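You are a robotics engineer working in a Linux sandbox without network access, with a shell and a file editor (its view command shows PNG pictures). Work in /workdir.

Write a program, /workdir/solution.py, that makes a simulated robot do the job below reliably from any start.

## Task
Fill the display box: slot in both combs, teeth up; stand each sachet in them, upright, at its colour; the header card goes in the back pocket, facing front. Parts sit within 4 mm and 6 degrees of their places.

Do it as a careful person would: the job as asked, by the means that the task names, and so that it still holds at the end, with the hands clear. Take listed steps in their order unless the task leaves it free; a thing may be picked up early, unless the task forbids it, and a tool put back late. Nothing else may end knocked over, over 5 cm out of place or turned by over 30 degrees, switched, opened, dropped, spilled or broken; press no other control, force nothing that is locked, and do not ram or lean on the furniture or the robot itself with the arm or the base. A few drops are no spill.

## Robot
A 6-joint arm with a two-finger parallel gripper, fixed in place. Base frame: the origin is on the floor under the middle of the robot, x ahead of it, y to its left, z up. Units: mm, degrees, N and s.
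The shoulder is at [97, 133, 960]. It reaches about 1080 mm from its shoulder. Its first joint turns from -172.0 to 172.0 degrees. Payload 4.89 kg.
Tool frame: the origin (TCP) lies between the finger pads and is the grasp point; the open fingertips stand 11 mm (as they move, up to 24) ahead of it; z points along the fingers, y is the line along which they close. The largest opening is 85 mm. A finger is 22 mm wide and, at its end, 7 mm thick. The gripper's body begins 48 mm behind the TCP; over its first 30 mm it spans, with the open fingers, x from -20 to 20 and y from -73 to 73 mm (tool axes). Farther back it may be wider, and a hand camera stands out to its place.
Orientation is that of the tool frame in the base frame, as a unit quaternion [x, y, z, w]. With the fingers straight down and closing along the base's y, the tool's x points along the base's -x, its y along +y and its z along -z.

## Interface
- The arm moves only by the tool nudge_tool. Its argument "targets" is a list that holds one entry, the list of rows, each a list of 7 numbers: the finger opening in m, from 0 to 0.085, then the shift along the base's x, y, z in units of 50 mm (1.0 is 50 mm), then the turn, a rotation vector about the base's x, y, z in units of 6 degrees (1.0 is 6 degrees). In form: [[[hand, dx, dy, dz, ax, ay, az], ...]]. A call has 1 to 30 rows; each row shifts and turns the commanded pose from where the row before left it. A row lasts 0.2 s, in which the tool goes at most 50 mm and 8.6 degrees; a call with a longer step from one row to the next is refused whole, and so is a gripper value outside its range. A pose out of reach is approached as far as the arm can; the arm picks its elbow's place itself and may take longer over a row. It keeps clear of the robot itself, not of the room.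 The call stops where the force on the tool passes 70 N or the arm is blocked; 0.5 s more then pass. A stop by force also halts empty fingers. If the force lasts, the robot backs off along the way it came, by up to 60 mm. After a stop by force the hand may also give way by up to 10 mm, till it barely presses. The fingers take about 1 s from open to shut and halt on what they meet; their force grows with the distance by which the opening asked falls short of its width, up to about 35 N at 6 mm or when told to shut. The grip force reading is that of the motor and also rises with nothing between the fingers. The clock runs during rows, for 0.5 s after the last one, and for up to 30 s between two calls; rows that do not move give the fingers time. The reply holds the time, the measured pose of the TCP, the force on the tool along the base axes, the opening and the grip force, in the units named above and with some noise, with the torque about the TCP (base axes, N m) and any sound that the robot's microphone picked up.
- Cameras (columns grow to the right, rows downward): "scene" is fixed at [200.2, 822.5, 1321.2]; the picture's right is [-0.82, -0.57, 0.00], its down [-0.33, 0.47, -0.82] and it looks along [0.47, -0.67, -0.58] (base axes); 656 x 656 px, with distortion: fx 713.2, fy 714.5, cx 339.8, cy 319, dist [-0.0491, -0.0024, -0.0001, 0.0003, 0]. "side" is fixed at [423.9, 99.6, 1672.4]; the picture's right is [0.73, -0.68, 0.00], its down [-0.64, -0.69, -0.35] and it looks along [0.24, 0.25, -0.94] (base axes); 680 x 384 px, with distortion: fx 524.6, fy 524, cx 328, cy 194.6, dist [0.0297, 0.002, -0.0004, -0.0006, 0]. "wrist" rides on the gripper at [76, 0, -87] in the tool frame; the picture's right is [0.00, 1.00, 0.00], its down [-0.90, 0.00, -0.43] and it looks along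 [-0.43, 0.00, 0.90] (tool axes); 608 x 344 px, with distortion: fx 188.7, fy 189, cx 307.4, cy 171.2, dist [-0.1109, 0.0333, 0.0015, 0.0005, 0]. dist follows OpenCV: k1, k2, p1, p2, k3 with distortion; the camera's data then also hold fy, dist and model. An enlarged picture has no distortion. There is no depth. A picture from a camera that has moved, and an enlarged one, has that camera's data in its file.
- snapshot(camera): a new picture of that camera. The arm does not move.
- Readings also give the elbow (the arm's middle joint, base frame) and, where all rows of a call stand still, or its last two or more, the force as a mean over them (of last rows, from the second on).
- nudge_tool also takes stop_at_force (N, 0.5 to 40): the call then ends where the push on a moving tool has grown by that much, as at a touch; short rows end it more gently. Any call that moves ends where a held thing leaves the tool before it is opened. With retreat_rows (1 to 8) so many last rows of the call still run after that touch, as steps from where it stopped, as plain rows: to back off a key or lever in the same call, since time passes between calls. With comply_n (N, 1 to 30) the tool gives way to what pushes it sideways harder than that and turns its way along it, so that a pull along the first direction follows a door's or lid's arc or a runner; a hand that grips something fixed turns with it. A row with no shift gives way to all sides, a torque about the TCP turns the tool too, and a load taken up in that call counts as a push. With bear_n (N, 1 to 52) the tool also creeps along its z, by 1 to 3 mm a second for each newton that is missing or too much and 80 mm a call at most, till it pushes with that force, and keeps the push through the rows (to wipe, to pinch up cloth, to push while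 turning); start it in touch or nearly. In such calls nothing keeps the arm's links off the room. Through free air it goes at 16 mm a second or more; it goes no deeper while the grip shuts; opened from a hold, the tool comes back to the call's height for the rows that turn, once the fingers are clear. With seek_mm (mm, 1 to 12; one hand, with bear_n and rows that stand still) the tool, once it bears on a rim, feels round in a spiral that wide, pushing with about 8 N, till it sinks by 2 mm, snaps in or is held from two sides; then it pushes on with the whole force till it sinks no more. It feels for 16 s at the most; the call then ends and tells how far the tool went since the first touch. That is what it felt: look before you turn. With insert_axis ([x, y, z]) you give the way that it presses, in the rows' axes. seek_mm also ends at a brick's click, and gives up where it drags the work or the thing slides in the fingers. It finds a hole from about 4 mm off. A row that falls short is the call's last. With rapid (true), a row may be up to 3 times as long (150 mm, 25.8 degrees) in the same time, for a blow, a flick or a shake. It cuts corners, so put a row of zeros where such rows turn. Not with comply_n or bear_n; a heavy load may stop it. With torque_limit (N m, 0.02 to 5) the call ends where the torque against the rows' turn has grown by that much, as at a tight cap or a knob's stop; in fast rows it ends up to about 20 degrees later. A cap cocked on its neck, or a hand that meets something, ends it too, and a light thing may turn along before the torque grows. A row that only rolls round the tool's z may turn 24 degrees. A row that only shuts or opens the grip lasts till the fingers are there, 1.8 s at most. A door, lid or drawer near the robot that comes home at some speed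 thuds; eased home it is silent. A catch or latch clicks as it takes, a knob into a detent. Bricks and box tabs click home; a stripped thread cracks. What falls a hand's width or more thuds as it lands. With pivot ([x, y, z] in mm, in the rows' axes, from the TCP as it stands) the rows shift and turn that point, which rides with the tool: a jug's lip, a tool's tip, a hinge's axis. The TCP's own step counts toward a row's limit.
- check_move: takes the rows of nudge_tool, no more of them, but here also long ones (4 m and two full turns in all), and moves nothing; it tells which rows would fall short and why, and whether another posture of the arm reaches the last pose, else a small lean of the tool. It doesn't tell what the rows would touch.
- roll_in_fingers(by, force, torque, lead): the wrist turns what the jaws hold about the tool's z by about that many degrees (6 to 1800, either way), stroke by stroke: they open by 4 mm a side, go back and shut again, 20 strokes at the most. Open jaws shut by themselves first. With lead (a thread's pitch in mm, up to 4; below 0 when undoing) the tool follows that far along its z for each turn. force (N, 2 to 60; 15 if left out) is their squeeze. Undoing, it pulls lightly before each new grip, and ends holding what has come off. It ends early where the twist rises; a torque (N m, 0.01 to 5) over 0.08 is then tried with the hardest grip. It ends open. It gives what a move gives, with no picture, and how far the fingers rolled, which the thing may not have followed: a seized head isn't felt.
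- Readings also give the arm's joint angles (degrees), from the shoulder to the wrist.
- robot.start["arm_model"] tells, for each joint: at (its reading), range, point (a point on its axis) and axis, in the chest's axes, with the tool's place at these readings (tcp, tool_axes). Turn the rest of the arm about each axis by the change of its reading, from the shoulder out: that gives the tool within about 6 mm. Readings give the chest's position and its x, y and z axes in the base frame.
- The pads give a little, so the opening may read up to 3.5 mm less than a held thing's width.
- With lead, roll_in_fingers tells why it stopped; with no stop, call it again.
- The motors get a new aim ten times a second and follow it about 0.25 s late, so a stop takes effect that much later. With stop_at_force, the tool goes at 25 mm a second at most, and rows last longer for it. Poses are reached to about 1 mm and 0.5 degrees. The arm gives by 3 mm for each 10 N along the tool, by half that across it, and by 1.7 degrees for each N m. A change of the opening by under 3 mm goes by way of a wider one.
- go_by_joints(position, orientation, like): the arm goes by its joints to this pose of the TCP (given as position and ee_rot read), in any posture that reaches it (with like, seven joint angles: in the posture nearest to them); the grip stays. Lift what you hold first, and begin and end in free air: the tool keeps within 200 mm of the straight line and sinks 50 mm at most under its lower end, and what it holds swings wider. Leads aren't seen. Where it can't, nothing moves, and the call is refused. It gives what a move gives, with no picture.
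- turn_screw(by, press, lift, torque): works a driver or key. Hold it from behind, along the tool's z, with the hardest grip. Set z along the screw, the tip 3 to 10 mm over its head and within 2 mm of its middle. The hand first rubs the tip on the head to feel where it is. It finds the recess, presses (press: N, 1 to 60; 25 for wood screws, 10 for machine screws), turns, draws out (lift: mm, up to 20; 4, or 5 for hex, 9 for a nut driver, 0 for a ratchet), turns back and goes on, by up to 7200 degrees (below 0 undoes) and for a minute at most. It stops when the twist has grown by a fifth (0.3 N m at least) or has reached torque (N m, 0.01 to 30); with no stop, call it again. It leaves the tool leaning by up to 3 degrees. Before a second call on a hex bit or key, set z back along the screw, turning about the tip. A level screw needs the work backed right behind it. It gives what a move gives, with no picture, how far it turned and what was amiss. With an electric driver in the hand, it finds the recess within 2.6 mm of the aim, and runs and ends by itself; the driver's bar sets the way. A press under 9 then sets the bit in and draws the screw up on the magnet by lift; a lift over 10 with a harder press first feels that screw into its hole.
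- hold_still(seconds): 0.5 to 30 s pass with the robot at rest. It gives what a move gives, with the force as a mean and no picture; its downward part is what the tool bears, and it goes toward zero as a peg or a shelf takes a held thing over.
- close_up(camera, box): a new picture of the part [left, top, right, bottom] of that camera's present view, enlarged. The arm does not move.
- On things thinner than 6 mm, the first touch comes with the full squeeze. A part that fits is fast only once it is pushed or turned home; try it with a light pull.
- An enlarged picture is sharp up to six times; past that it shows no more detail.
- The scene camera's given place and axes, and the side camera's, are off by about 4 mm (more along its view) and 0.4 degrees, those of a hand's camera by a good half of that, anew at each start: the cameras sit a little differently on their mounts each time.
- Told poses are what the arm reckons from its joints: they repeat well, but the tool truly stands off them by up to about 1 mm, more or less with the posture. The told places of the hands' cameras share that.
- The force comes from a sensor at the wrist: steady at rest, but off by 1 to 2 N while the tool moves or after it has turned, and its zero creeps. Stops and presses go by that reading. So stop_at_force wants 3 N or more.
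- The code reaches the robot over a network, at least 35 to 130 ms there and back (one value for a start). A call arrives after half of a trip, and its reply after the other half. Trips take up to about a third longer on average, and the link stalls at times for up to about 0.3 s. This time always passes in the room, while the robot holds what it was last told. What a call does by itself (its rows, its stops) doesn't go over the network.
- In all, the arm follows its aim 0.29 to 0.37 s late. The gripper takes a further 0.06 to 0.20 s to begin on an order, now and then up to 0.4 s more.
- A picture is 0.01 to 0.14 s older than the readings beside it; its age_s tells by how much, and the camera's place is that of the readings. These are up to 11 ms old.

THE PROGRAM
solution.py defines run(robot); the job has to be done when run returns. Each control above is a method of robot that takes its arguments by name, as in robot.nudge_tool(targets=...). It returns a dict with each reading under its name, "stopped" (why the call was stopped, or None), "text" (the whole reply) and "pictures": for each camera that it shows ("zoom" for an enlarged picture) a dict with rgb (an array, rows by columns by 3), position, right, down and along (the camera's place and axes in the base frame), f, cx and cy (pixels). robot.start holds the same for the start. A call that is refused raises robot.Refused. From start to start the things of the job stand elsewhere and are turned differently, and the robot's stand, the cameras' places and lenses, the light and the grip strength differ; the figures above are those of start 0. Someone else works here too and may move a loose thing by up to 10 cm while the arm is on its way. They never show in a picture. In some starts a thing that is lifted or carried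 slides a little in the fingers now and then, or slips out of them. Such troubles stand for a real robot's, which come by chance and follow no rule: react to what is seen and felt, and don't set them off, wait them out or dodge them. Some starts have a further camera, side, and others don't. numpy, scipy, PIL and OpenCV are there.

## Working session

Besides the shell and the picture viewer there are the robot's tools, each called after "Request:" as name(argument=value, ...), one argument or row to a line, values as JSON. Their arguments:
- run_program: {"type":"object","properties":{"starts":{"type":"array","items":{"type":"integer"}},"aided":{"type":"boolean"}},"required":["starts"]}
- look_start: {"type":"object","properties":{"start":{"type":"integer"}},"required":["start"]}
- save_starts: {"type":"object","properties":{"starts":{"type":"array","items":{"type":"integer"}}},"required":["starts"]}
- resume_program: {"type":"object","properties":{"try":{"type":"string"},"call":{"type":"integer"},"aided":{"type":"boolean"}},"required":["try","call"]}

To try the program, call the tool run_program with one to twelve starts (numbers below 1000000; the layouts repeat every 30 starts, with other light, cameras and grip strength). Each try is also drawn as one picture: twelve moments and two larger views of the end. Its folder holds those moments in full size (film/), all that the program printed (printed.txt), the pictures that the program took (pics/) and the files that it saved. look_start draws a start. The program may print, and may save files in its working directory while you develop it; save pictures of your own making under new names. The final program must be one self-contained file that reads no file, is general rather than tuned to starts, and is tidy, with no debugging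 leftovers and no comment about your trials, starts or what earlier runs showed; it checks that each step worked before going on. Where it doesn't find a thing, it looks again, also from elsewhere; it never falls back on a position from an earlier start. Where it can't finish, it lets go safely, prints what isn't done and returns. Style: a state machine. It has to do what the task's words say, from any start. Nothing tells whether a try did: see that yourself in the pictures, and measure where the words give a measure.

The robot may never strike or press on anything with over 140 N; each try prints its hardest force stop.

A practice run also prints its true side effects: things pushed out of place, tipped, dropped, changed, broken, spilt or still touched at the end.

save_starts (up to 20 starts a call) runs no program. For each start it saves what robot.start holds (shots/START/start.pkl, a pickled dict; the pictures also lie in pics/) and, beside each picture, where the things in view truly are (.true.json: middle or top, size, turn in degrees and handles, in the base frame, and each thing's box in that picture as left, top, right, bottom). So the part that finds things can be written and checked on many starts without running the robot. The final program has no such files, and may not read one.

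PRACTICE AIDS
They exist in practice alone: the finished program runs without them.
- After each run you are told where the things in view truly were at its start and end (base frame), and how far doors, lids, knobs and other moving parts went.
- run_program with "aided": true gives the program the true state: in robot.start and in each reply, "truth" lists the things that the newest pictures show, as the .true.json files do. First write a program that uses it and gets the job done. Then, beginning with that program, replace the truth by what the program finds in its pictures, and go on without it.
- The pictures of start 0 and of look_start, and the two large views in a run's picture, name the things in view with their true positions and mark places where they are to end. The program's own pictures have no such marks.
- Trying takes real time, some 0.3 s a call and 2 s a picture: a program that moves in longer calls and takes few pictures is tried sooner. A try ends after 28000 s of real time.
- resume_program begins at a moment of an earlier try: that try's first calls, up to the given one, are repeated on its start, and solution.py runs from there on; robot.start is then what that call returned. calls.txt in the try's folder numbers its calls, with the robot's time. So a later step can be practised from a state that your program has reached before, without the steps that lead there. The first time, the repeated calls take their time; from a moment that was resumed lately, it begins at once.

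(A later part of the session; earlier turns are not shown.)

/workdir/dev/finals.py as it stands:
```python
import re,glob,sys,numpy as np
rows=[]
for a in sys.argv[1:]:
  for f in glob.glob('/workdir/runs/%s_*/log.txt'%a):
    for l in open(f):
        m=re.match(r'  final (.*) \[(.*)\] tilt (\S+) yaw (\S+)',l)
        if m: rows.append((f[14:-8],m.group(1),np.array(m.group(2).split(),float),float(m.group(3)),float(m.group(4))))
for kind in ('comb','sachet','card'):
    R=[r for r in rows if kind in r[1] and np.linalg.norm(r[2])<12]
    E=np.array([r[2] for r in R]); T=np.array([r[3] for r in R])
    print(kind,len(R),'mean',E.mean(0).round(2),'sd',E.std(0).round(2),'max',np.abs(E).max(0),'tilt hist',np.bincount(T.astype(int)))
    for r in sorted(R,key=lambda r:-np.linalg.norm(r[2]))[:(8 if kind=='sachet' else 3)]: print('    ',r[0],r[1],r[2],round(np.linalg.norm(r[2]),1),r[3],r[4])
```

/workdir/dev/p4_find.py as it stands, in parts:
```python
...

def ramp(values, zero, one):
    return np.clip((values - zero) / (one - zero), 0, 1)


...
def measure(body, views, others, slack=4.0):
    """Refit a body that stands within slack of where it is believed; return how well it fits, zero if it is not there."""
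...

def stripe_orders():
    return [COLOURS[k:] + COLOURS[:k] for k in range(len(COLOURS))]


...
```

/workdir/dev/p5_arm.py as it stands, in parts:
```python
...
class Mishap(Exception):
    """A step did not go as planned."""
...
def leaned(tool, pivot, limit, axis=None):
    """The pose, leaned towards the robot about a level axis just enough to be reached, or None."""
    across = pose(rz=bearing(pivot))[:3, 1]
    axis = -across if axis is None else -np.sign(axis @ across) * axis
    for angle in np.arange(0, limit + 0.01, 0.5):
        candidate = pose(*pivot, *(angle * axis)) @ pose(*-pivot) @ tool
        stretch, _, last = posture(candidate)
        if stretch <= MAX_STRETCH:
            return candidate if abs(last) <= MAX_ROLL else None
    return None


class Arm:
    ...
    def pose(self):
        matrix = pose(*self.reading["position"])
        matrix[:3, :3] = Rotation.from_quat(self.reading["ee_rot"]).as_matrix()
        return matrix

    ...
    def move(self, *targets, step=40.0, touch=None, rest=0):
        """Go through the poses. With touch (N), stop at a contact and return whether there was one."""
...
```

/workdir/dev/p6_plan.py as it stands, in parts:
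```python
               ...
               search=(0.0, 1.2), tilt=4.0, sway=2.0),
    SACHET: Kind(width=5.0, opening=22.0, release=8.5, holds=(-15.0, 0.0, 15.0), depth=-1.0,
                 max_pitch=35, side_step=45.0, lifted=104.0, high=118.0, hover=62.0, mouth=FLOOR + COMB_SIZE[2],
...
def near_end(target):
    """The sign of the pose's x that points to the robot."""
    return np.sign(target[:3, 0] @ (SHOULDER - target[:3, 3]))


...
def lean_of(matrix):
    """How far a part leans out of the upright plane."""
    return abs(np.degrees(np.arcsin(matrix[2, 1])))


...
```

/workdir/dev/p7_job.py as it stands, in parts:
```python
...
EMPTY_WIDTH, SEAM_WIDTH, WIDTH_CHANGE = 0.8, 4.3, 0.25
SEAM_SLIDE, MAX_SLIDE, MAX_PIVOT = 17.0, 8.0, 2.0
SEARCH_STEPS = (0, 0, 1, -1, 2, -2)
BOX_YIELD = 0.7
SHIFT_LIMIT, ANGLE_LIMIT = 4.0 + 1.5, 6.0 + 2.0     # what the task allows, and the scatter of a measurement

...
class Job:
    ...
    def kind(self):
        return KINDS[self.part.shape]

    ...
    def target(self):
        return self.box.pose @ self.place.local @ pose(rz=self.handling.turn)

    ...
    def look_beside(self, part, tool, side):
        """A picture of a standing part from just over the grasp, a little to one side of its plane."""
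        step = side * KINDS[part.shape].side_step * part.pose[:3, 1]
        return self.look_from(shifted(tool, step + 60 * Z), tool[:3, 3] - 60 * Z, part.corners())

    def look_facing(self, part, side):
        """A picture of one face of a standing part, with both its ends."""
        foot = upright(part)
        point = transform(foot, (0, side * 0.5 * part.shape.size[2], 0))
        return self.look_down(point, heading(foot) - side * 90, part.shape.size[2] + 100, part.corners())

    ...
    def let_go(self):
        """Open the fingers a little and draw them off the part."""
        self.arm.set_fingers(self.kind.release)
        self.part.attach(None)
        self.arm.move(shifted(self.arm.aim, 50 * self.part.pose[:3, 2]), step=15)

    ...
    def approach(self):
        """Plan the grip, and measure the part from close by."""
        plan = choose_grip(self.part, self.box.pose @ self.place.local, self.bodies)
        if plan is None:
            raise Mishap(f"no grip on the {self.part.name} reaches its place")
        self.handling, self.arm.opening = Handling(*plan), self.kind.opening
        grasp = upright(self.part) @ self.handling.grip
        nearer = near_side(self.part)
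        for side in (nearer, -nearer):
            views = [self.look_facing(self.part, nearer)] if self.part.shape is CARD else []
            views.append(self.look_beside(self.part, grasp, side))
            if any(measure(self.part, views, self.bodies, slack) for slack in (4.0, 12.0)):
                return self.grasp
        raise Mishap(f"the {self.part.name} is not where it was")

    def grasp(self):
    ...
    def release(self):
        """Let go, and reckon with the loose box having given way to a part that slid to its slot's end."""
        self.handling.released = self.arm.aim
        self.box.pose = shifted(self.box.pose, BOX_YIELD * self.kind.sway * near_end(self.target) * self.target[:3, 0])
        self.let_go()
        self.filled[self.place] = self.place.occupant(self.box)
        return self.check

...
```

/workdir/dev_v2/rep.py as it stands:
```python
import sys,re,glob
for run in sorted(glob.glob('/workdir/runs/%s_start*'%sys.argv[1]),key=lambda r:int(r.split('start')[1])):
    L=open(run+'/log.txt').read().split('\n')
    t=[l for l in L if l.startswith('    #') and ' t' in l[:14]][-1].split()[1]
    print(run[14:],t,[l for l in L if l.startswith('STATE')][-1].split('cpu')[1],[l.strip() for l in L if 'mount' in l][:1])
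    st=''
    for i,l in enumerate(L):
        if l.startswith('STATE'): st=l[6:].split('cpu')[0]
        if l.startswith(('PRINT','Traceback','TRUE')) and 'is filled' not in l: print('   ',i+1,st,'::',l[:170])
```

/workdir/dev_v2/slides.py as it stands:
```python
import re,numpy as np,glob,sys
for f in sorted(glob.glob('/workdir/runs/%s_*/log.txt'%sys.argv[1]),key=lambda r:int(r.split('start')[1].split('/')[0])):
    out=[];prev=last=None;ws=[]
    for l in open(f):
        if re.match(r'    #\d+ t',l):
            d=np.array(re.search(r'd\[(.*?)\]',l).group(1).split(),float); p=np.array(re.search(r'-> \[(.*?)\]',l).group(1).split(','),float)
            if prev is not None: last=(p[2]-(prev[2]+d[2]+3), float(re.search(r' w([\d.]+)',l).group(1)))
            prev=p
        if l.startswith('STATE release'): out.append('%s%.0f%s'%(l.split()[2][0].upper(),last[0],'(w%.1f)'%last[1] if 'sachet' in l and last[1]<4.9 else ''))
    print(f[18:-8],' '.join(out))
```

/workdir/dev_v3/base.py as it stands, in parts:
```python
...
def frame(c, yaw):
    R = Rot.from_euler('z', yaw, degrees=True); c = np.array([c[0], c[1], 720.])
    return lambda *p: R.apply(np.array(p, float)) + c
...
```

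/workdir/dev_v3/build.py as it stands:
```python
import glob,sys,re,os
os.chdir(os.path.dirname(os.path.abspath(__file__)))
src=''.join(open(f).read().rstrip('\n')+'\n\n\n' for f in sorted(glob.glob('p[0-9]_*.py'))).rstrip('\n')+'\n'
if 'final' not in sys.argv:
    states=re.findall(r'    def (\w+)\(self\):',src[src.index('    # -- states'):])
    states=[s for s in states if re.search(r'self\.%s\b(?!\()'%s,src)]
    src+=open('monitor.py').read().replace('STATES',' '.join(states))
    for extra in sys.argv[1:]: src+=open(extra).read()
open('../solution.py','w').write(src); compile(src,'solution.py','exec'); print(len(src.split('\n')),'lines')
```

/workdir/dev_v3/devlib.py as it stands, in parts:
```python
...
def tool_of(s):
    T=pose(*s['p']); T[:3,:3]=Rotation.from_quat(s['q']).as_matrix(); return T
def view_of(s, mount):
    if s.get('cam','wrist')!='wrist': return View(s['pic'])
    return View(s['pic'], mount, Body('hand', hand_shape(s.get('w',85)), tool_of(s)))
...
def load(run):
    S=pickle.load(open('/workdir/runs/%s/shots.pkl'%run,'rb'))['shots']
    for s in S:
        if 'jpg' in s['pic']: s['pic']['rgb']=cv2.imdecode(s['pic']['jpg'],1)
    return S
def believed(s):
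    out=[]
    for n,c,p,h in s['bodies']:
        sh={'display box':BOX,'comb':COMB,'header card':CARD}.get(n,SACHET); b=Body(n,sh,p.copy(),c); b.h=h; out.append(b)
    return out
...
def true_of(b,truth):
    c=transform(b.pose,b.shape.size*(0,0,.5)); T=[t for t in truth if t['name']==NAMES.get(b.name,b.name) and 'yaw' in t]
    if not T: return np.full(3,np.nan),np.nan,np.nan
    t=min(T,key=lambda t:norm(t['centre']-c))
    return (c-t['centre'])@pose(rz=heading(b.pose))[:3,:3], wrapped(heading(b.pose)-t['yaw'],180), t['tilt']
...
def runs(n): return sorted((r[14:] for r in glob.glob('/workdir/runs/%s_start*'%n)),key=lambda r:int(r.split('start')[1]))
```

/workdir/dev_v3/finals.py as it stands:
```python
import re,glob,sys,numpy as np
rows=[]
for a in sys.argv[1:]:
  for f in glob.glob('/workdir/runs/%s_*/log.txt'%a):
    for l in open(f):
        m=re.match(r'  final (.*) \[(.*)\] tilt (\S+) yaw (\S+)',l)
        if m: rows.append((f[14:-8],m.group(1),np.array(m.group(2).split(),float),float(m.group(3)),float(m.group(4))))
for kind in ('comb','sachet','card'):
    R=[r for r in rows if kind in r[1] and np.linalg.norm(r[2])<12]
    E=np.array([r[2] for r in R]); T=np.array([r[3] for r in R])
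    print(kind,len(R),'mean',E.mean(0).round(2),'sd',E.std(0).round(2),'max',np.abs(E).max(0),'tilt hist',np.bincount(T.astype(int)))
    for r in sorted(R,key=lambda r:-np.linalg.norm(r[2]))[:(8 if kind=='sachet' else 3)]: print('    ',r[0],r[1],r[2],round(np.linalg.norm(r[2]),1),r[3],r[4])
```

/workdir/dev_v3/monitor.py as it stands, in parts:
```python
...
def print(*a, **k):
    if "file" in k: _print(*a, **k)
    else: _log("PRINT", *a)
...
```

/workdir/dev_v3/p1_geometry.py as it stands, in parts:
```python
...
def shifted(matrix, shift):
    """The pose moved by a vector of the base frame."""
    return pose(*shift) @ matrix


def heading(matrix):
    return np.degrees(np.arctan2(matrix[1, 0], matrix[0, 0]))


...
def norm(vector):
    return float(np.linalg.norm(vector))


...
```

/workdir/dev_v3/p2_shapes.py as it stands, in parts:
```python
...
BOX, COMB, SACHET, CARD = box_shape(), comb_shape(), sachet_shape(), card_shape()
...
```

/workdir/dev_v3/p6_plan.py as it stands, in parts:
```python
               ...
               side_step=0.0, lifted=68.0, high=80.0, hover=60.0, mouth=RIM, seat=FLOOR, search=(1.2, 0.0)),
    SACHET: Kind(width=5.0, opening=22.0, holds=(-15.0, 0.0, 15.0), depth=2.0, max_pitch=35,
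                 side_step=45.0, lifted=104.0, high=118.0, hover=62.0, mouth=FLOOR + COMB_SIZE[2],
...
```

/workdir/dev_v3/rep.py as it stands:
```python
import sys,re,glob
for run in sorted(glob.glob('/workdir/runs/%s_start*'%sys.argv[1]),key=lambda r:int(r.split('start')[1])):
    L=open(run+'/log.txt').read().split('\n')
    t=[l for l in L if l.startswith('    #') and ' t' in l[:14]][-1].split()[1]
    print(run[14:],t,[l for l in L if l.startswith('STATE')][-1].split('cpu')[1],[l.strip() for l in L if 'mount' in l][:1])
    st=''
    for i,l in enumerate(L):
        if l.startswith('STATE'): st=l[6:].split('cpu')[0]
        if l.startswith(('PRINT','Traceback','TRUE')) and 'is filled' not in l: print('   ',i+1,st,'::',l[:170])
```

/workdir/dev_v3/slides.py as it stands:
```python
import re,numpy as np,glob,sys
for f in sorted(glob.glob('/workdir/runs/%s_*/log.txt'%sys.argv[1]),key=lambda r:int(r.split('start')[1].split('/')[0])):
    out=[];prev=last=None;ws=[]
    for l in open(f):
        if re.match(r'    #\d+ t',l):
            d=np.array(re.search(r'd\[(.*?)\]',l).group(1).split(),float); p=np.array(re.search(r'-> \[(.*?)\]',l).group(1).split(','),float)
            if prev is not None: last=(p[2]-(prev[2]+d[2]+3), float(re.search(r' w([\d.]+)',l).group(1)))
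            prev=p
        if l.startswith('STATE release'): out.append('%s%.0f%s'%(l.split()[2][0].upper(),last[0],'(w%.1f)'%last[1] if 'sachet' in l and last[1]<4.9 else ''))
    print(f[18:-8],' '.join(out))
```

```bash
cd /workdir/dev && python3 rep.py 017 | cut -c1-190 | uniq -f2 -c; python3 finals.py 017; python3 slides.py 017
```

```text
      1 017_start60 t489  36 ['mount [0.9, 0.25, -3.58, 0.19, -0.06, -0.06]']
      1     703 report header card | header card  :: TRUE ok [2.6 4. ] []
      1 017_start62 t456  32 ['mount [2.84, 1.55, 1.72, 0.11, 0.03, 0.2]']
      1     670 report header card | header card  :: TRUE ok [2.6 5. ] []
      1 017_start63 t431  29 ['mount [0.29, -0.13, -4.33, 0.02, 0.13, 0.26]']
      1     668 report header card | header card  :: TRUE ok [3.2 5. ] []
      1 017_start66 t476  37 ['mount [-0.54, 0.47, 3.99, 0.29, 0.09, 0.02]']
      1     463 lift red sachet | red sachet in slot 7  :: PRINT lift: the red sachet is not between the fingers
      1     719 report header card | header card  :: TRUE ok [2.4 5. ] []
      1 017_start67 t470  33 ['mount [-1.12, 1.43, -3.66, 0.05, -0.04, 0.16]']
      1     502 grasp red sachet | red sachet in slot 8  :: PRINT grasp: the fingers met something at the red sachet
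      1     711 report header card | header card  :: TRUE ok [2.8 5. ] []
      1 017_start68 t648  77 ['mount [0.69, 0.45, -2.6, 0.37, 0.19, -0.1]']
      1     254 lift green sachet | green sachet in slot 2  :: PRINT lift: the green sachet is not between the fingers
      1     317 approach green sachet | green sachet in slot 2  :: PRINT approach: no grip on the green sachet reaches its place
      4     410 approach green sachet | green sachet in slot 3  :: PRINT approach: no grip on the green sachet reaches its place
      1     1017 report header card | header card  :: PRINT Not done: green sachet in slot 3
      1     1032 report header card | header card  :: TRUE BAD [21.7  1. ] ['green sachet in slot 3 [ 0.4 21.7  0. ] 0/0']
      1 017_start69 t448  34 ['mount [-1.03, 2.37, 0.73, 0.1, -0.14, -0.08]']
      1     676 report header card | header card  :: TRUE ok [2.2 4. ] []
      1 017_start70 t485  38 ['mount [0.91, 1.75, 3.7, 0.06, -0.12, 0.01]']
      1     717 report header card | header card  :: TRUE ok [3.4 4. ] []
      1 017_start71 t478  37 ['mount [1.58, 1.64, 2.15, 0.06, 0.16, 0.16]']
      1     672 report header card | header card  :: TRUE ok [2.8 5. ] []
      1 017_start72 t460  33 ['mount [2.96, 0.38, -0.97, 0.01, -0.02, 0.11]']
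      1     687 report header card | header card  :: TRUE ok [2.5 3. ] []
      1 017_start74 t493  31 ['mount [4.24, 1.9, 1.46, 0.16, -0.18, -0.02]']
      1     185 insert comb | front comb  :: PRINT the comb caught on the way in
      1     699 report header card | header card  :: TRUE ok [2.8 5. ] []
      1 017_start75 t596  63 ['mount [-1.67, -0.67, 2.57, 0.03, -0.06, 0.26]']
      1     149 lift comb | front comb  :: PRINT lift: the comb is not between the fingers
      1     461 approach yellow sachet | yellow sachet in slot 6  :: PRINT approach: the yellow sachet is not where it was
      1     624 lift red sachet | red sachet in slot 7  :: PRINT lift: the red sachet is not between the fingers
      1     887 report header card | header card  :: TRUE ok [2. 5.] []
comb 24 mean [-0.35  0.37  0.  ] sd [0.39 0.38 0.  ] max [0.9 0.9 0. ] tilt hist [24]
     017_start60 back comb [-0.9  0.9  0. ] 1.3 0.0 0.0
     017_start72 back comb [-0.9  0.9  0. ] 1.3 0.0 0.0
     017_start70 front comb [-0.7  0.8  0. ] 1.1 0.0 0.0
sachet 107 mean [0.47 0.84 0.  ] sd [0.64 0.94 0.  ] max [2.  3.1 0. ] tilt hist [86  0  0  3  9  9]
     017_start70 green sachet in slot 1 [1.9 2.8 0. ] 3.4 4.0 0.0
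     017_start63 yellow sachet in slot 4 [0.9 3.1 0. ] 3.2 4.0 0.0
     017_start74 yellow sachet in slot 4 [0.6 2.8 0. ] 2.9 5.0 0.0
     017_start63 red sachet in slot 8 [1.1 2.6 0. ] 2.8 5.0 0.0
     017_start70 green sachet in slot 3 [1.2 2.5 0. ] 2.8 3.0 0.0
     017_start67 yellow sachet in slot 5 [1.8 2.1 0. ] 2.8 5.0 0.0
     017_start71 yellow sachet in slot 4 [0.2 2.7 0. ] 2.7 5.0 0.0
     017_start63 yellow sachet in slot 6 [-0.1  2.6  0. ] 2.6 3.0 0.0
card 12 mean [-0.59 -0.24 -0.5 ] sd [0.71 1.02 0.  ] max [1.8 2.1 0.5] tilt hist [3 8 1]
     017_start71 header card [-1.8 -2.1 -0.5] 2.8 2.0 0.0
     017_start74 header card [-1.3  1.5 -0.5] 2.0 1.0 0.0
     017_start60 header card [-1.1 -1.4 -0.5] 1.8 1.0 0.0
start60 C1 C1 G0 G5 G1 Y0 Y1 R1 R1 R0 Y1 H4
start62 C1 C1 G12 G1 G-0 Y0 Y-1 Y-0 R1 R7 R6 H-1
start63 C1 C1 G0 G-0 G1 Y1 Y3 Y6 R1 R1 R-0 H-1
start66 C0 C1 G2 G-1 G0 Y2 Y-0 Y1 R-0 R0 R-0 H2
start67 C1 C0 G-1 G-1 G0 Y0 Y0 Y1 R1 R-2 R0 H-1
start68 C1 C1 G2 G0 Y1 Y-1 Y-0 R6 R-2 R-1 H0
start69 C0 C1 G0 G1 G0 Y0 Y1 Y0 R1 R-0 R-0 H-1
start70 C1 C1 G0 G3 G5 Y1 Y1 R8 R1 R2 Y-1 H5
start71 C0 C1 G-0 G1 G0 Y-0 Y0 Y-0 R1 R0 R0 H-3
start72 C1 C1 G0 G1 G1 Y-0 Y1 Y0 R1 R1 R-0 H-0
start74 C2 C1 G2 G5 G-1 Y1 Y-1 Y1 R1 R0 R-1 H-1
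start75 C1 C1 G-0 G1 Y-0 Y0 G1 Y1 R1 R5 R0 H-1
```

```bash
cd /workdir/runs; sed -n 232,262p 017_start68/log.txt | grep -v miss | cut -c1-170; echo; sed -n 490,503p 017_start67/log.txt | grep -v miss| cut -c1-170; echo; sed -n 452,464p 017_start66/log.txt | grep -v miss| cut -c1-170; echo; sed -n 138,150p 017_start75/log.txt | grep -v miss| cut -c1-170; echo ; sed -n 448,462p 017_start75/log.txt | grep -v miss| cut -c1-170; echo; sed -n 610,625p 017_start75/log.txt | grep -v miss| cut -c1-170; echo; sed -n 168,200p 017_start74/log.txt | grep -v miss| cut -c1-170
```

```text
    #86 shot 29 f 382
  fit display box v1 agree 0.93 colour 1.00 moved [0.1 0.1 0.1 0.  0.  0.1] err [-1.   1.6 -0. ] yaw 0.4 tilt 0/0.0
  fit green sachet v1 agree 0.88 colour 0.97 moved [-0.2 -0.8  0.5 -0.4  0.  -0.1] err [ 0.5  1.  -0.1] yaw 0.3 tilt 0/0.4
STATE choose green sachet | green sachet in slot 1 cpu 22
STATE approach green sachet | green sachet in slot 2 cpu 22
  grip (array([ 0.,  0., 81.]), array([ 0., -0.,  0.]), 0)
    #87 t153 n7 d[  85.  -136.8  -13. ] -> [801.4, 257.2, 863.0] F[1.1, 0.2, 0.1] T[-0.03, 0.15, 0.0] w21.8 q7 -42 
    #88 shot 30 f 378
  fit green sachet v1 agree 0.90 colour 0.88 moved [ 0.2  0.6  0.   0.8  0.  -0.2] err [ 0.9  0.4 -0.9] yaw -0.2 tilt 0/0.0
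STATE grasp green sachet | green sachet in slot 2 cpu 22
    #89 t154 n4 d[ 34.8 -27.8 -20.2] -> [836.1, 229.6, 842.8] F[1.2, 0.1, -0.2] T[-0.02, 0.17, -0.01] w21.8 q7 -44 
    #90 t157 n4 d[  0.    0.1 -38.9] -> [835.9, 229.8, 804.4] F[-0.1, -0.1, 0.5] T[0.0, -0.02, 0.01] w21.8 q7 -44 
    #91 t159 n3 d[0. 0. 0.] -> [835.8, 229.8, 804.3] F[0.0, 0.5, 0.6] T[-0.07, 0.0, 0.01] w5.1 q7 -44 
STATE lift green sachet | green sachet in slot 2 cpu 22
    #92 t160 n4 d[ 0.  0. 30.] -> [835.7, 229.8, 834.1] F[0.2, 0.3, -0.1] T[-0.04, 0.02, -0.02] w5.1 q7 -44 
    #93 t162 n3 d[ 0.3  0.  69.9] -> [836.2, 229.4, 904.0] F[-0.3, 0.8, -0.3] T[-0.11, -0.04, -0.02] w0.0 q7 -44 
PRINT lift: the green sachet is not between the fingers
STATE recover green sachet | green sachet in slot 2 cpu 22
    #94 t163 n3 d[0. 0. 0.] -> [836.3, 229.4, 904.2] F[0.3, 0.6, -0.4] T[-0.08, 0.04, -0.03] w5.9 q7 -44 
    #95 t164 n2 d[ 0.  -0.3 15.4] -> [836.3, 229.5, 919.4] F[-0.1, 0.1, -0.5] T[-0.03, -0.03, -0.03] w5.9 q7 -44 
    #96 t167 n9 d[-68.5 178.5  80. ] -> [767.8, 408.7, 999.5] F[-1.0, 0.1, -0.3] T[-0.01, -0.16, -0.02] w5.9 q7 -44 
    #97 shot 31 f 217
  fit display box v1 agree 0.98 colour 0.92 moved [ 0.3 -0.7  0.   0.   0.  -0. ] err [-0.7  1.   0. ] yaw 0.3 tilt 0/0.0

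  fit red sachet v1 agree 0.94 colour 1.00 moved [-0.3 -0.7  0.3 -0.1  0.  -0.1] err [ 0.1 -0.   1. ] yaw 0.3 tilt 0/0.1
STATE choose red sachet | red sachet in slot 7 cpu 26
STATE approach red sachet | red sachet in slot 8 cpu 26
  grip (array([ 0.,  0., 81.]), array([ 0., -0.,  0.]), 0)
    #196 t333 n6 d[ -30.3 -132.1  -12.7] -> [750.8, 160.9, 864.8] F[0.0, 0.0, 0.4] T[-0.03, 0.02, -0.01] w22.0 q7 -57 
    #197 shot 54 f 378
  fit red sachet v1 agree 0.58 colour 0.43 moved [-2.5  5.6  0.3  3.6 -0.   0.1] err [-3.1 10.8  0.3] yaw -0.4 tilt 3/2.9
STATE grasp red sachet | red sachet in slot 8 cpu 26
    #198 t335 n4 d[ 33.3 -22.5 -20.4] -> [783.7, 139.0, 844.4] F[0.9, 0.1, -0.3] T[-0.03, 0.12, 0.0] w22.0 q7 -59 
    #199 t337 n4 d[  0.   -0.1 -39. ] -> [783.7, 138.9, 827.9] F[-0.4, -0.4, 1.4] T[0.07, -0.06, -0.02] w22.0 q7 -59 stopped in row 3: the force on the tool changed by as
PRINT grasp: the fingers met something at the red sachet
STATE recover red sachet | red sachet in slot 8 cpu 26

    #178 shot 50 f 381
  fit red sachet v1 agree 0.84 colour 0.88 moved [ 0.6 -0.2 -0.2 -1.  -0.   0.1] err [-0.4  0.7  1.4] yaw -0.1 tilt 0/0.9
STATE grasp red sachet | red sachet in slot 7 cpu 26
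    #179 t303 n4 d[ 34.7 -28.7 -21.3] -> [601.4, 429.1, 845.4] F[0.2, -0.1, -0.1] T[-0.01, 0.03, 0.01] w22.0 q7 -23 
    #180 t305 n4 d[  0.   -0.1 -39. ] -> [601.6, 429.3, 806.3] F[0.0, -0.3, 0.0] T[0.03, -0.01, -0.01] w22.0 q7 -22 
    #181 t307 n3 d[0. 0. 0.] -> [601.6, 429.3, 806.3] F[0.3, 0.0, 0.0] T[0.01, 0.04, -0.01] w5.2 q7 -22 
STATE lift red sachet | red sachet in slot 7 cpu 26
    #182 t308 n4 d[ 0.  0. 30.] -> [601.3, 429.2, 836.6] F[0.2, -0.2, -0.7] T[0.05, 0.03, -0.02] w0.0 q7 -22 
PRINT lift: the red sachet is not between the fingers
STATE recover red sachet | red sachet in slot 7 cpu 26

    #46 shot 18 f 238
  fit comb v1 agree 0.85 colour 0.92 moved [ 0.6 -0.6  0.5 -0.3  0.  -0.1] err [0.3 0.3 0.3] yaw 0.3 tilt 0/0.3
STATE grasp comb | front comb cpu 22
    #47 t90 n3 d[ -0.1   0.9 -20.4] -> [726.1, 245.0, 806.1] F[-0.4, 0.6, 0.2] T[-0.07, -0.05, 0.0] w22.1 q7 48 
    #48 t93 n4 d[  0.1   0.  -39. ] -> [726.3, 244.9, 767.3] F[0.2, 0.5, 0.2] T[-0.06, 0.02, -0.01] w22.1 q7 48 
    #49 t95 n3 d[0. 0. 0.] -> [726.4, 244.9, 767.2] F[0.2, -0.3, 0.1] T[0.04, 0.01, 0.0] w3.9 q7 48 
STATE lift comb | front comb cpu 22
    #50 t96 n4 d[ 0.  0. 30.] -> [726.5, 245.2, 797.5] F[0.1, 0.9, -1.0] T[-0.12, 0.03, -0.01] w0.0 q7 48 
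PRINT lift: the comb is not between the fingers
STATE recover comb | front comb cpu 22

STATE choose yellow sachet | yellow sachet in slot 5 cpu 39
STATE approach yellow sachet | yellow sachet in slot 6 cpu 39
  grip (array([ 0.,  0., 81.]), array([ 0., -0.,  0.]), 0)
    #171 t302 n11 d[-318.3  143.8  -10. ] -> [546.0, 500.6, 866.7] F[0.6, 0.8, 0.2] T[-0.18, 0.1, 0.01] w22.1 q7 -41 
    #172 shot 54 f 383
  fit yellow sachet v1 agree 0.91 colour 0.01 moved [ 1.3 -2.2  0.3 -1.4  0.  -1. ] err [-0.7 63.2  0.2] yaw -0.2 tilt 0/0.3
  fit yellow sachet v1 agree 0.91 colour 0.01 moved [ 1.3 -2.2  0.3 -1.4  0.  -1. ] err [-0.7 63.2  0.2] yaw -0.2 tilt 0/0.3
    #173 t304 n5 d[ 87.5 -22.1  -2.8] -> [633.9, 478.3, 863.6] F[0.0, 1.0, -0.3] T[-0.19, 0.0, 0.0] w22.1 q7 -46 
    #174 shot 55 f 379
  fit yellow sachet v1 agree 0.90 colour 0.01 moved [ 1.9 -2.8  0.2 -1.8  0.  -1.2] err [-0.2 62.9  0.1] yaw -0.3 tilt 0/0.0
  fit yellow sachet v1 agree 0.91 colour 0.01 moved [ 1.9 -2.7  0.2 -1.7  0.  -1.2] err [-0.2 62.9  0.1] yaw -0.3 tilt 0/0.0
PRINT approach: the yellow sachet is not where it was
STATE recover yellow sachet | yellow sachet in slot 6 cpu 41

    #237 shot 76 f 378
  fit red sachet v1 agree 0.84 colour 0.87 moved [ 0.3  2.9 -0.   2.1 -0.   2.2] err [-0.3  0.1 -0.3] yaw -0.1 tilt 0/0.1
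STATE grasp red sachet | red sachet in slot 7 cpu 52
    #238 t414 n4 d[ 40.8 -12.4 -19.4] -> [623.9, 481.8, 843.4] F[-0.7, 0.5, 0.3] T[-0.11, -0.1, 0.02] w22.1 q7 -45 
    #239 t417 n4 d[ -0.   -0.  -38.9] -> [624.1, 481.8, 804.9] F[0.3, 0.1, 0.1] T[0.01, 0.04, 0.01] w22.1 q7 -45 
    #240 t418 n3 d[0. 0. 0.] -> [624.1, 481.8, 804.8] F[0.1, -0.1, 0.5] T[0.05, 0.04, 0.0] w5.2 q7 -45 
STATE lift red sachet | red sachet in slot 7 cpu 52
    #241 t420 n4 d[ 0.  0. 30.] -> [624.1, 481.5, 834.4] F[-0.1, -0.8, -0.5] T[0.13, -0.02, -0.02] w5.2 q7 -45 
    #242 t421 n3 d[-0.1  0.  70. ] -> [624.1, 481.5, 904.6] F[0.8, -0.5, -0.2] T[0.1, 0.13, -0.01] w0.0 q7 -45 
PRINT lift: the red sachet is not between the fingers
STATE recover red sachet | red sachet in slot 7 cpu 52

    #60 shot 24 f 238
  fit display box v1 agree 0.90 colour 1.00 moved [-0.1 -0.3 -0.   0.   0.  -0. ] err [1.4 0.1 1.6] yaw -0.0 tilt 0/0.0
STATE insert comb | front comb cpu 18
    #61 t108 n3 d[ -1.2   0.6 -13.2] -> [703.7, 384.6, 830.4] F[0.6, 0.5, -0.2] T[-0.06, 0.09, -0.01] w4.0 q7 64 
    #62 shot 25 f 226
  fit display box v1 agree 0.85 colour 0.96 moved [-0.   0.1  0.1  0.   0.   0. ] err [1.4 0.2 1.7] yaw -0.0 tilt 0/0.0
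    #63 t110 n1 d[-0.  0.  0.] -> [703.6, 384.5, 830.4] F[0.4, 0.6, -0.3] T[-0.07, 0.05, -0.02] w4.0 q7 64 
    #64 t114 n19 d[ -0.   -0.  -22.1] -> [703.6, 384.6, 807.6] F[-0.1, -0.2, 0.1] T[0.02, 0.01, 0.02] w4.0 q7 64 
    #65 t116 n7 d[-0.6  0.5 -6.9] -> [703.4, 385.1, 800.0] F[0.3, -0.3, 0.3] T[0.04, 0.03, -0.01] w4.0 q7 63 
    #66 t118 n3 d[-0.1 -0.  -2.7] -> [703.2, 384.9, 797.2] F[0.3, 0.1, -0.3] T[-0.01, 0.06, 0.01] w4.0 q7 63 
    #67 shot 26 f 192
  fit comb v1 agree 0.48 colour 0.87 moved [ 0.5 -0.2 11.5 -0.  -1.2 -0.1] err [-0.6 -0.8  2.2] yaw -0.0 tilt 1/0.2
PRINT the comb caught on the way in
    #68 t120 n4 d[ 0.5 -0.6 32.3] -> [703.2, 384.5, 830.0] F[-0.1, 0.6, -0.8] T[-0.07, -0.03, -0.01] w4.0 q7 64 
STATE insert comb | front comb cpu 18
    #69 t121 n2 d[ 0.3 -0.1  0.2] -> [703.9, 384.2, 830.2] F[0.7, 0.2, 0.0] T[-0.03, 0.12, -0.01] w4.0 q7 65 
    #70 shot 27 f 225
  fit display box v1 agree 0.84 colour 0.95 moved [-2.2  0.   0.   0.   0.   0.1] err [0.6 0.2 1.7] yaw 0.1 tilt 0/0.0
    #71 shot 28 f 192
  fit comb v1 agree 0.62 colour 0.90 moved [-1.1 -0.5 11.4 -0.   1.  -0.1] err [-1.2 -0.6  2.2] yaw 0.1 tilt 5/0.1
    #72 t122 n1 d[-1.8  1.3  0.2] -> [702.5, 385.5, 830.1] F[0.4, 0.2, 0.3] T[-0.02, 0.05, 0.0] w4.0 q7 64 
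    #73 t127 n19 d[ -0.1   0.  -21.9] -> [702.2, 385.4, 807.7] F[0.1, -0.6, -0.3] T[0.07, 0.02, 0.01] w4.0 q7 64 
    #74 t129 n7 d[-0.7  0.6 -6.9] -> [701.5, 386.9, 801.0] F[-0.1, 0.4, 0.3] T[-0.06, -0.09, -0.01] w4.0 q7 63 
```

View /workdir/runs/017_start68/film.png

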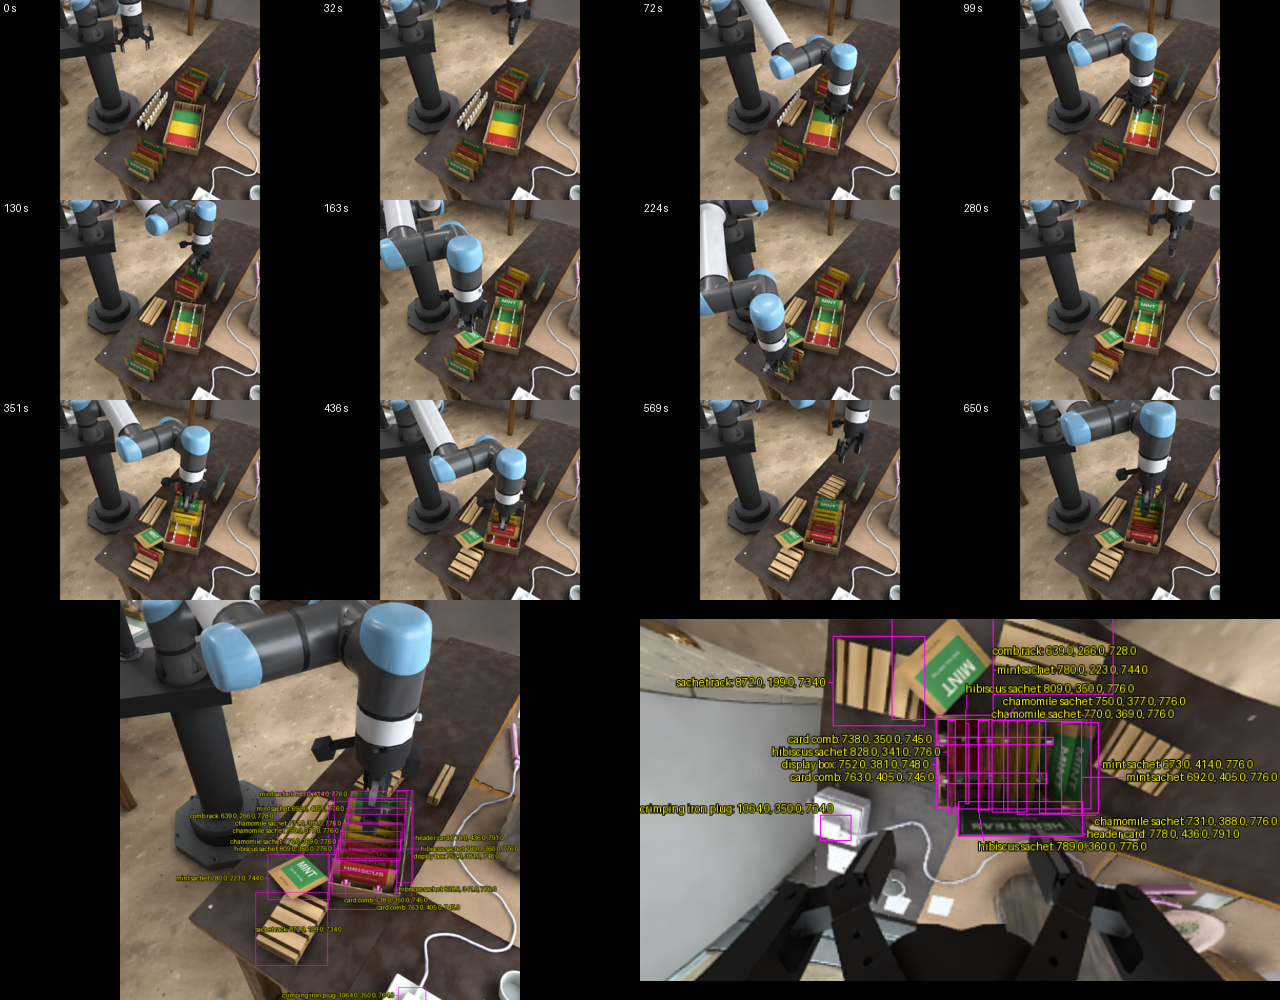

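```bash
cd /workdir/dev && cat > t27.py <<'E'
from devlib import *
rng=np.random.default_rng(0); res={k:[] for k in ('narrow','wide','wide+narrow')}
for run in runs('017')+runs('015')[:6]:
    S=load(run)
    for s in S:
        if not s['tag'].startswith('approach') or 'card' in s['tag'] or not s['truth']: continue
        v=view_of(s,s['mount']); B=believed(s); name=s['tag'][9:]; tool=tool_of(s)[:3,3]
        c=[b for b in B if b.name==name and b.h is None]
        p=min(c,key=lambda b:norm(b.pose[:2,3]-tool[:2])); p0=p.pose.copy()
        if np.abs(true_of(p,s['truth'])[0]).max()>20: continue
        for off in (0,1):
            start=p0@pose(*(off*rng.uniform(-8,8,2)),0,0,0,off*rng.uniform(-4,4))
            for k in res:
                p.pose=start.copy()
                if k=='narrow': a=measure(p,[v],B,4.) or measure(p,[v],B,12.)
                elif k=='wide': a=measure(p,[v],B,12.)
                else: a=measure(p,[v],B,12.); a=measure(p,[v],B,4.) or a
                e,yaw,t=true_of(p,s['truth']); res[k].append((off,p.shape is COMB,a,*e,yaw))
for k,r in res.items():
    r=np.array(r,float)
    for off in (0,1):
      for comb in (0,1):
        q=r[(r[:,0]==off)&(r[:,1]==comb)]; ok=q[:,2]>0; bad=ok&((np.abs(q[:,3:5]).max(1)>3)|(np.abs(q[:,6])>2))
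        print(k,'off',off,'comb',comb,'n',len(q),'missed',(~ok).sum(),'wrong',bad.sum(),q[bad,2].round(2),'rms',np.sqrt((q[ok&~bad,3:]**2).mean(0)))
E
time python3 t27.py
```

```text
narrow off 0 comb 0 n 174 missed 8 wrong 3 [0.63 0.58 0.8 ] rms [0.6  0.74 0.8  0.46]
narrow off 0 comb 1 n 37 missed 0 wrong 0 [] rms [0.51 0.65 0.96 0.23]
narrow off 1 comb 0 n 174 missed 8 wrong 43 [0.58 0.6  0.4  0.58 0.42 0.45 0.61 0.45 0.49 0.71 0.42 0.47 0.84 0.67 0.45 0.62 0.54 0.56 0.63 0.56 0.54 0.54 0.52 0.63 0.48 0.57 0.5  0.41 0.47 0.42 0.49 0.6  0.59
 0.6  0.56 0.51 0.78 0.59 0.43 0.46 0.5  0.61 0.66] rms [0.71 0.81 0.8  0.4 ]
narrow off 1 comb 1 n 37 missed 3 wrong 0 [] rms [0.53 0.66 0.96 0.24]
wide off 0 comb 0 n 174 missed 9 wrong 2 [0.62 0.73] rms [0.6  0.72 0.79 0.42]
wide off 0 comb 1 n 37 missed 0 wrong 0 [] rms [0.51 0.65 0.96 0.23]
wide off 1 comb 0 n 174 missed 10 wrong 14 [0.63 0.62 0.67 0.47 0.71 0.62 0.7  0.66 0.7  0.72 0.42 0.69 0.55 0.67] rms [0.63 0.75 0.78 0.39]
wide off 1 comb 1 n 37 missed 3 wrong 0 [] rms [0.53 0.65 0.96 0.24]
wide+narrow off 0 comb 0 n 174 missed 8 wrong 3 [0.71 0.62 0.73] rms [0.61 0.77 0.83 0.41]
wide+narrow off 0 comb 1 n 37 missed 0 wrong 0 [] rms [0.52 0.65 1.05 0.23]
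wide+narrow off 1 comb 0 n 174 missed 8 wrong 14 [0.63 0.7  0.88 0.51 0.82 0.66 0.75 0.7  0.7  0.72 0.56 0.51 0.5  0.67] rms [0.58 0.77 0.82 0.41]
wide+narrow off 1 comb 1 n 37 missed 3 wrong 0 [] rms [0.54 0.66 1.05 0.24]
real	3m12.449s
user	5m50.292s
sys	0m0.417s
```

```bash
cd /workdir/dev && cat > t28.py <<'E'
from devlib import *
cv2.setNumThreads(1)
rng=np.random.default_rng(0); res={k:[] for k in ('wide','multi')}; T={k:0 for k in res}
def multi(p,views,B):
    start=p.pose; fits=[]
    for dx,dy in ((0,0),*itertools.product((-6,6),(-8,0,8))):
        p.pose=start@pose(dx,dy); fits.append((measure(p,views,B,5.),p.pose))
        if fits[-1][0]>0.85: break
    a,m=max(fits,key=lambda f:f[0]); p.pose=m if a else start
    return a
for run in runs('017')[:9]:
    S=load(run)
    for s in S:
        if not s['tag'].startswith('approach') or 'sachet' not in s['tag'] or not s['truth']: continue
        v=view_of(s,s['mount']); B=believed(s); name=s['tag'][9:]; tool=tool_of(s)[:3,3]
        c=[b for b in B if b.name==name and b.h is None]
        p=min(c,key=lambda b:abs(norm(b.pose[:2,3]-tool[:2])-45)); p0=p.pose.copy()
        if np.abs(true_of(p,s['truth'])[0]).max()>20: continue
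        for off in (0,1):
            d=off*rng.uniform(-1,1,3)*(8,8,4); start=p0@pose(*d[:2],0,0,0,d[2])
            for k in res:
                p.pose=start.copy(); t0=time.process_time()
                a=measure(p,[v],B,12.) if k=='wide' else multi(p,[v],B)
                T[k]+=time.process_time()-t0
                e,yaw,t=true_of(p,s['truth']); res[k].append((off,a,*e,yaw))
                if a and (np.abs(e[:2]).max()>3 or abs(yaw)>2): print(run,k,name,d,'a %.2f'%a,e,'yaw %.1f tilt %d/%.1f'%(yaw,t,lean_of(p.pose)))
for k,r in res.items():
    r=np.array(r,float)
    for off in (0,1):
        q=r[(r[:,0]==off)]; ok=q[:,1]>0; bad=ok&((np.abs(q[:,2:4]).max(1)>3)|(np.abs(q[:,5])>2))
        print(k,'off',off,'n',len(q),'missed',(~ok).sum(),'wrong',bad.sum(),'rms',np.sqrt((q[ok&~bad,2:]**2).mean(0)),'cpu',T[k]/len(r))
E
time python3 t28.py
```

```text
017_start60 wide yellow sachet [7.69 2.97 1.2 ] a 0.68 [10.42  1.56  0.33] yaw 0.1 tilt 0/1.4
017_start63 wide green sachet [-6.94  5.46 -3.47] a 0.45 [-14.24  -1.07  -0.22] yaw -1.0 tilt 0/1.0
017_start66 wide yellow sachet [ 1.14 -7.9   2.18] a 0.59 [ 4.39 -0.47  1.43] yaw -0.5 tilt 0/2.0
017_start66 multi yellow sachet [ 1.14 -7.9   2.18] a 0.74 [7.97 0.87 1.41] yaw -0.5 tilt 0/0.1
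017_start67 wide green sachet [ 2.15 -0.05 -2.69] a 0.75 [-0.13 -5.29  0.56] yaw 0.0 tilt 0/6.9
017_start67 multi green sachet [ 0. -0.  0.] a 0.63 [-0.   -4.22 -0.72] yaw -0.1 tilt 0/4.3
017_start67 wide yellow sachet [-0.3   5.02  0.82] a 0.64 [ 1.73 -4.06  0.95] yaw -0.5 tilt 3/2.7
017_start67 wide red sachet [-6.2  -1.49 -4.  ] a 0.66 [ 2.34 -5.21  0.33] yaw -0.3 tilt 3/4.3
017_start71 wide green sachet [ 6.03  6.32 -3.61] a 0.61 [15.92 -0.45  1.29] yaw -0.1 tilt 0/1.6
wide off 0 n 85 missed 2 wrong 0 rms [0.61 0.68 0.92 0.43] cpu 0.2137573702411766
wide off 1 n 85 missed 2 wrong 7 rms [0.63 0.66 0.93 0.43] cpu 0.2137573702411766
multi off 0 n 85 missed 2 wrong 1 rms [0.62 0.68 0.93 0.45] cpu 0.5889840765588231
multi off 1 n 85 missed 2 wrong 1 rms [0.62 0.68 0.93 0.45] cpu 0.5889840765588231
real	1m11.392s
user	2m19.406s
sys	0m0.231s
```

```bash
cd /workdir/dev && cat > sub.py <<'E'
def sub(f,a,b):
    s=open(f).read(); assert s.count(a)==1,(f,a,s.count(a)); open(f,'w').write(s.replace(a,b))
def between(f,a,b,new):
    s=open(f).read(); assert s.count(a)==1,(f,a,s.count(a)); i=s.index(a); j=s.index(b,i); open(f,'w').write(s[:i]+new+s[j:])
E
python3 - <<'E'
from sub import *
sub('p6_plan.py',"holds=(-15.0, 0.0, 15.0), depth=-1.0,","holds=(-15.0, 0.0, 15.0), depth=2.0,")
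sub('p7_job.py',"SEAM_SLIDE, MAX_SLIDE, MAX_PIVOT = 17.0, 8.0, 2.0","SEAM_SLIDE, MAX_SLIDE, MAX_PIVOT = 20.0, 8.0, 3.0")
sub('p7_job.py',"BOX_YIELD = 0.7\n","BOX_YIELD, PARTING_LEAN = 0.7, 2.0\n")
between('p7_job.py','''        """Let go, and reckon''','        self.let_go()\n        self.filled','''        """Let go. A sachet leans away from the one before it meanwhile, or the finger would tip that over."""
        if self.part.shape is SACHET:
            self.arm.move(turned(self.arm.aim, self.target[:3, 3], PARTING_LEAN * self.box.pose[:3, 1]))
        self.handling.released = self.arm.aim
        self.box.pose = shifted(self.box.pose, BOX_YIELD * self.kind.sway * near_end(self.target) * self.target[:3, 0])
''')
sub('p1_geometry.py','''def heading(matrix):''','''def turned(matrix, pivot, turn):
    """The pose turned about a point by a rotation vector, both of the base frame."""
    return pose(*pivot, *turn) @ pose(*-pivot) @ matrix


def heading(matrix):''')
sub('p5_arm.py',"candidate = pose(*pivot, *(angle * axis)) @ pose(*-pivot) @ tool","candidate = turned(tool, pivot, angle * axis)")
sub('p4_find.py','''def stripe_orders():''','''def locate(part, views, others):
    """Measure a part from where it is believed and, unless that is a sure fit, from spots round there."""
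    believed, fits = part.pose, []
    for shift in ((0, 0), *itertools.product((-6, 6), (-8, 0, 8))):
        part.pose = believed @ pose(*shift)
        fits.append((measure(part, views, others, 5.0), part.pose))
        if fits[-1][0] > SURE_FIT:
            break
    agreement, best = max(fits, key=lambda fit: fit[0])
    part.pose = best if agreement else believed
    return agreement


def stripe_orders():''')
sub('p4_find.py','''
def ramp(''','''
SURE_FIT = 0.8


def ramp(''')
between('p7_job.py','''        for side in (nearer, -nearer):
            views = [self.look_facing''','''        raise Mishap(f"the {self.part.name} is not where it was")''','''        views = [self.look_facing(self.part, nearer)] if self.part.shape is CARD else []
        for side, enough in ((nearer, SURE_FIT), (-nearer, 0.0)):
            views.append(self.look_beside(self.part, grasp, side))
            if locate(self.part, views, self.bodies) > enough:
                return self.grasp
''')
E
python3 build.py; sed -n 1,12p p4_find.py
```

```text
1530 lines
# ---------------------------------------------------------------- finding by colour
# A pattern lists (colour, weight, points): where a thing shows that colour, and, with a
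# weight below zero, where round it the colour has to end.

SURE_FIT = 0.8


def ramp(values, zero, one):
    return np.clip((values - zero) / (one - zero), 0, 1)


def colour_maps(rgb):
```

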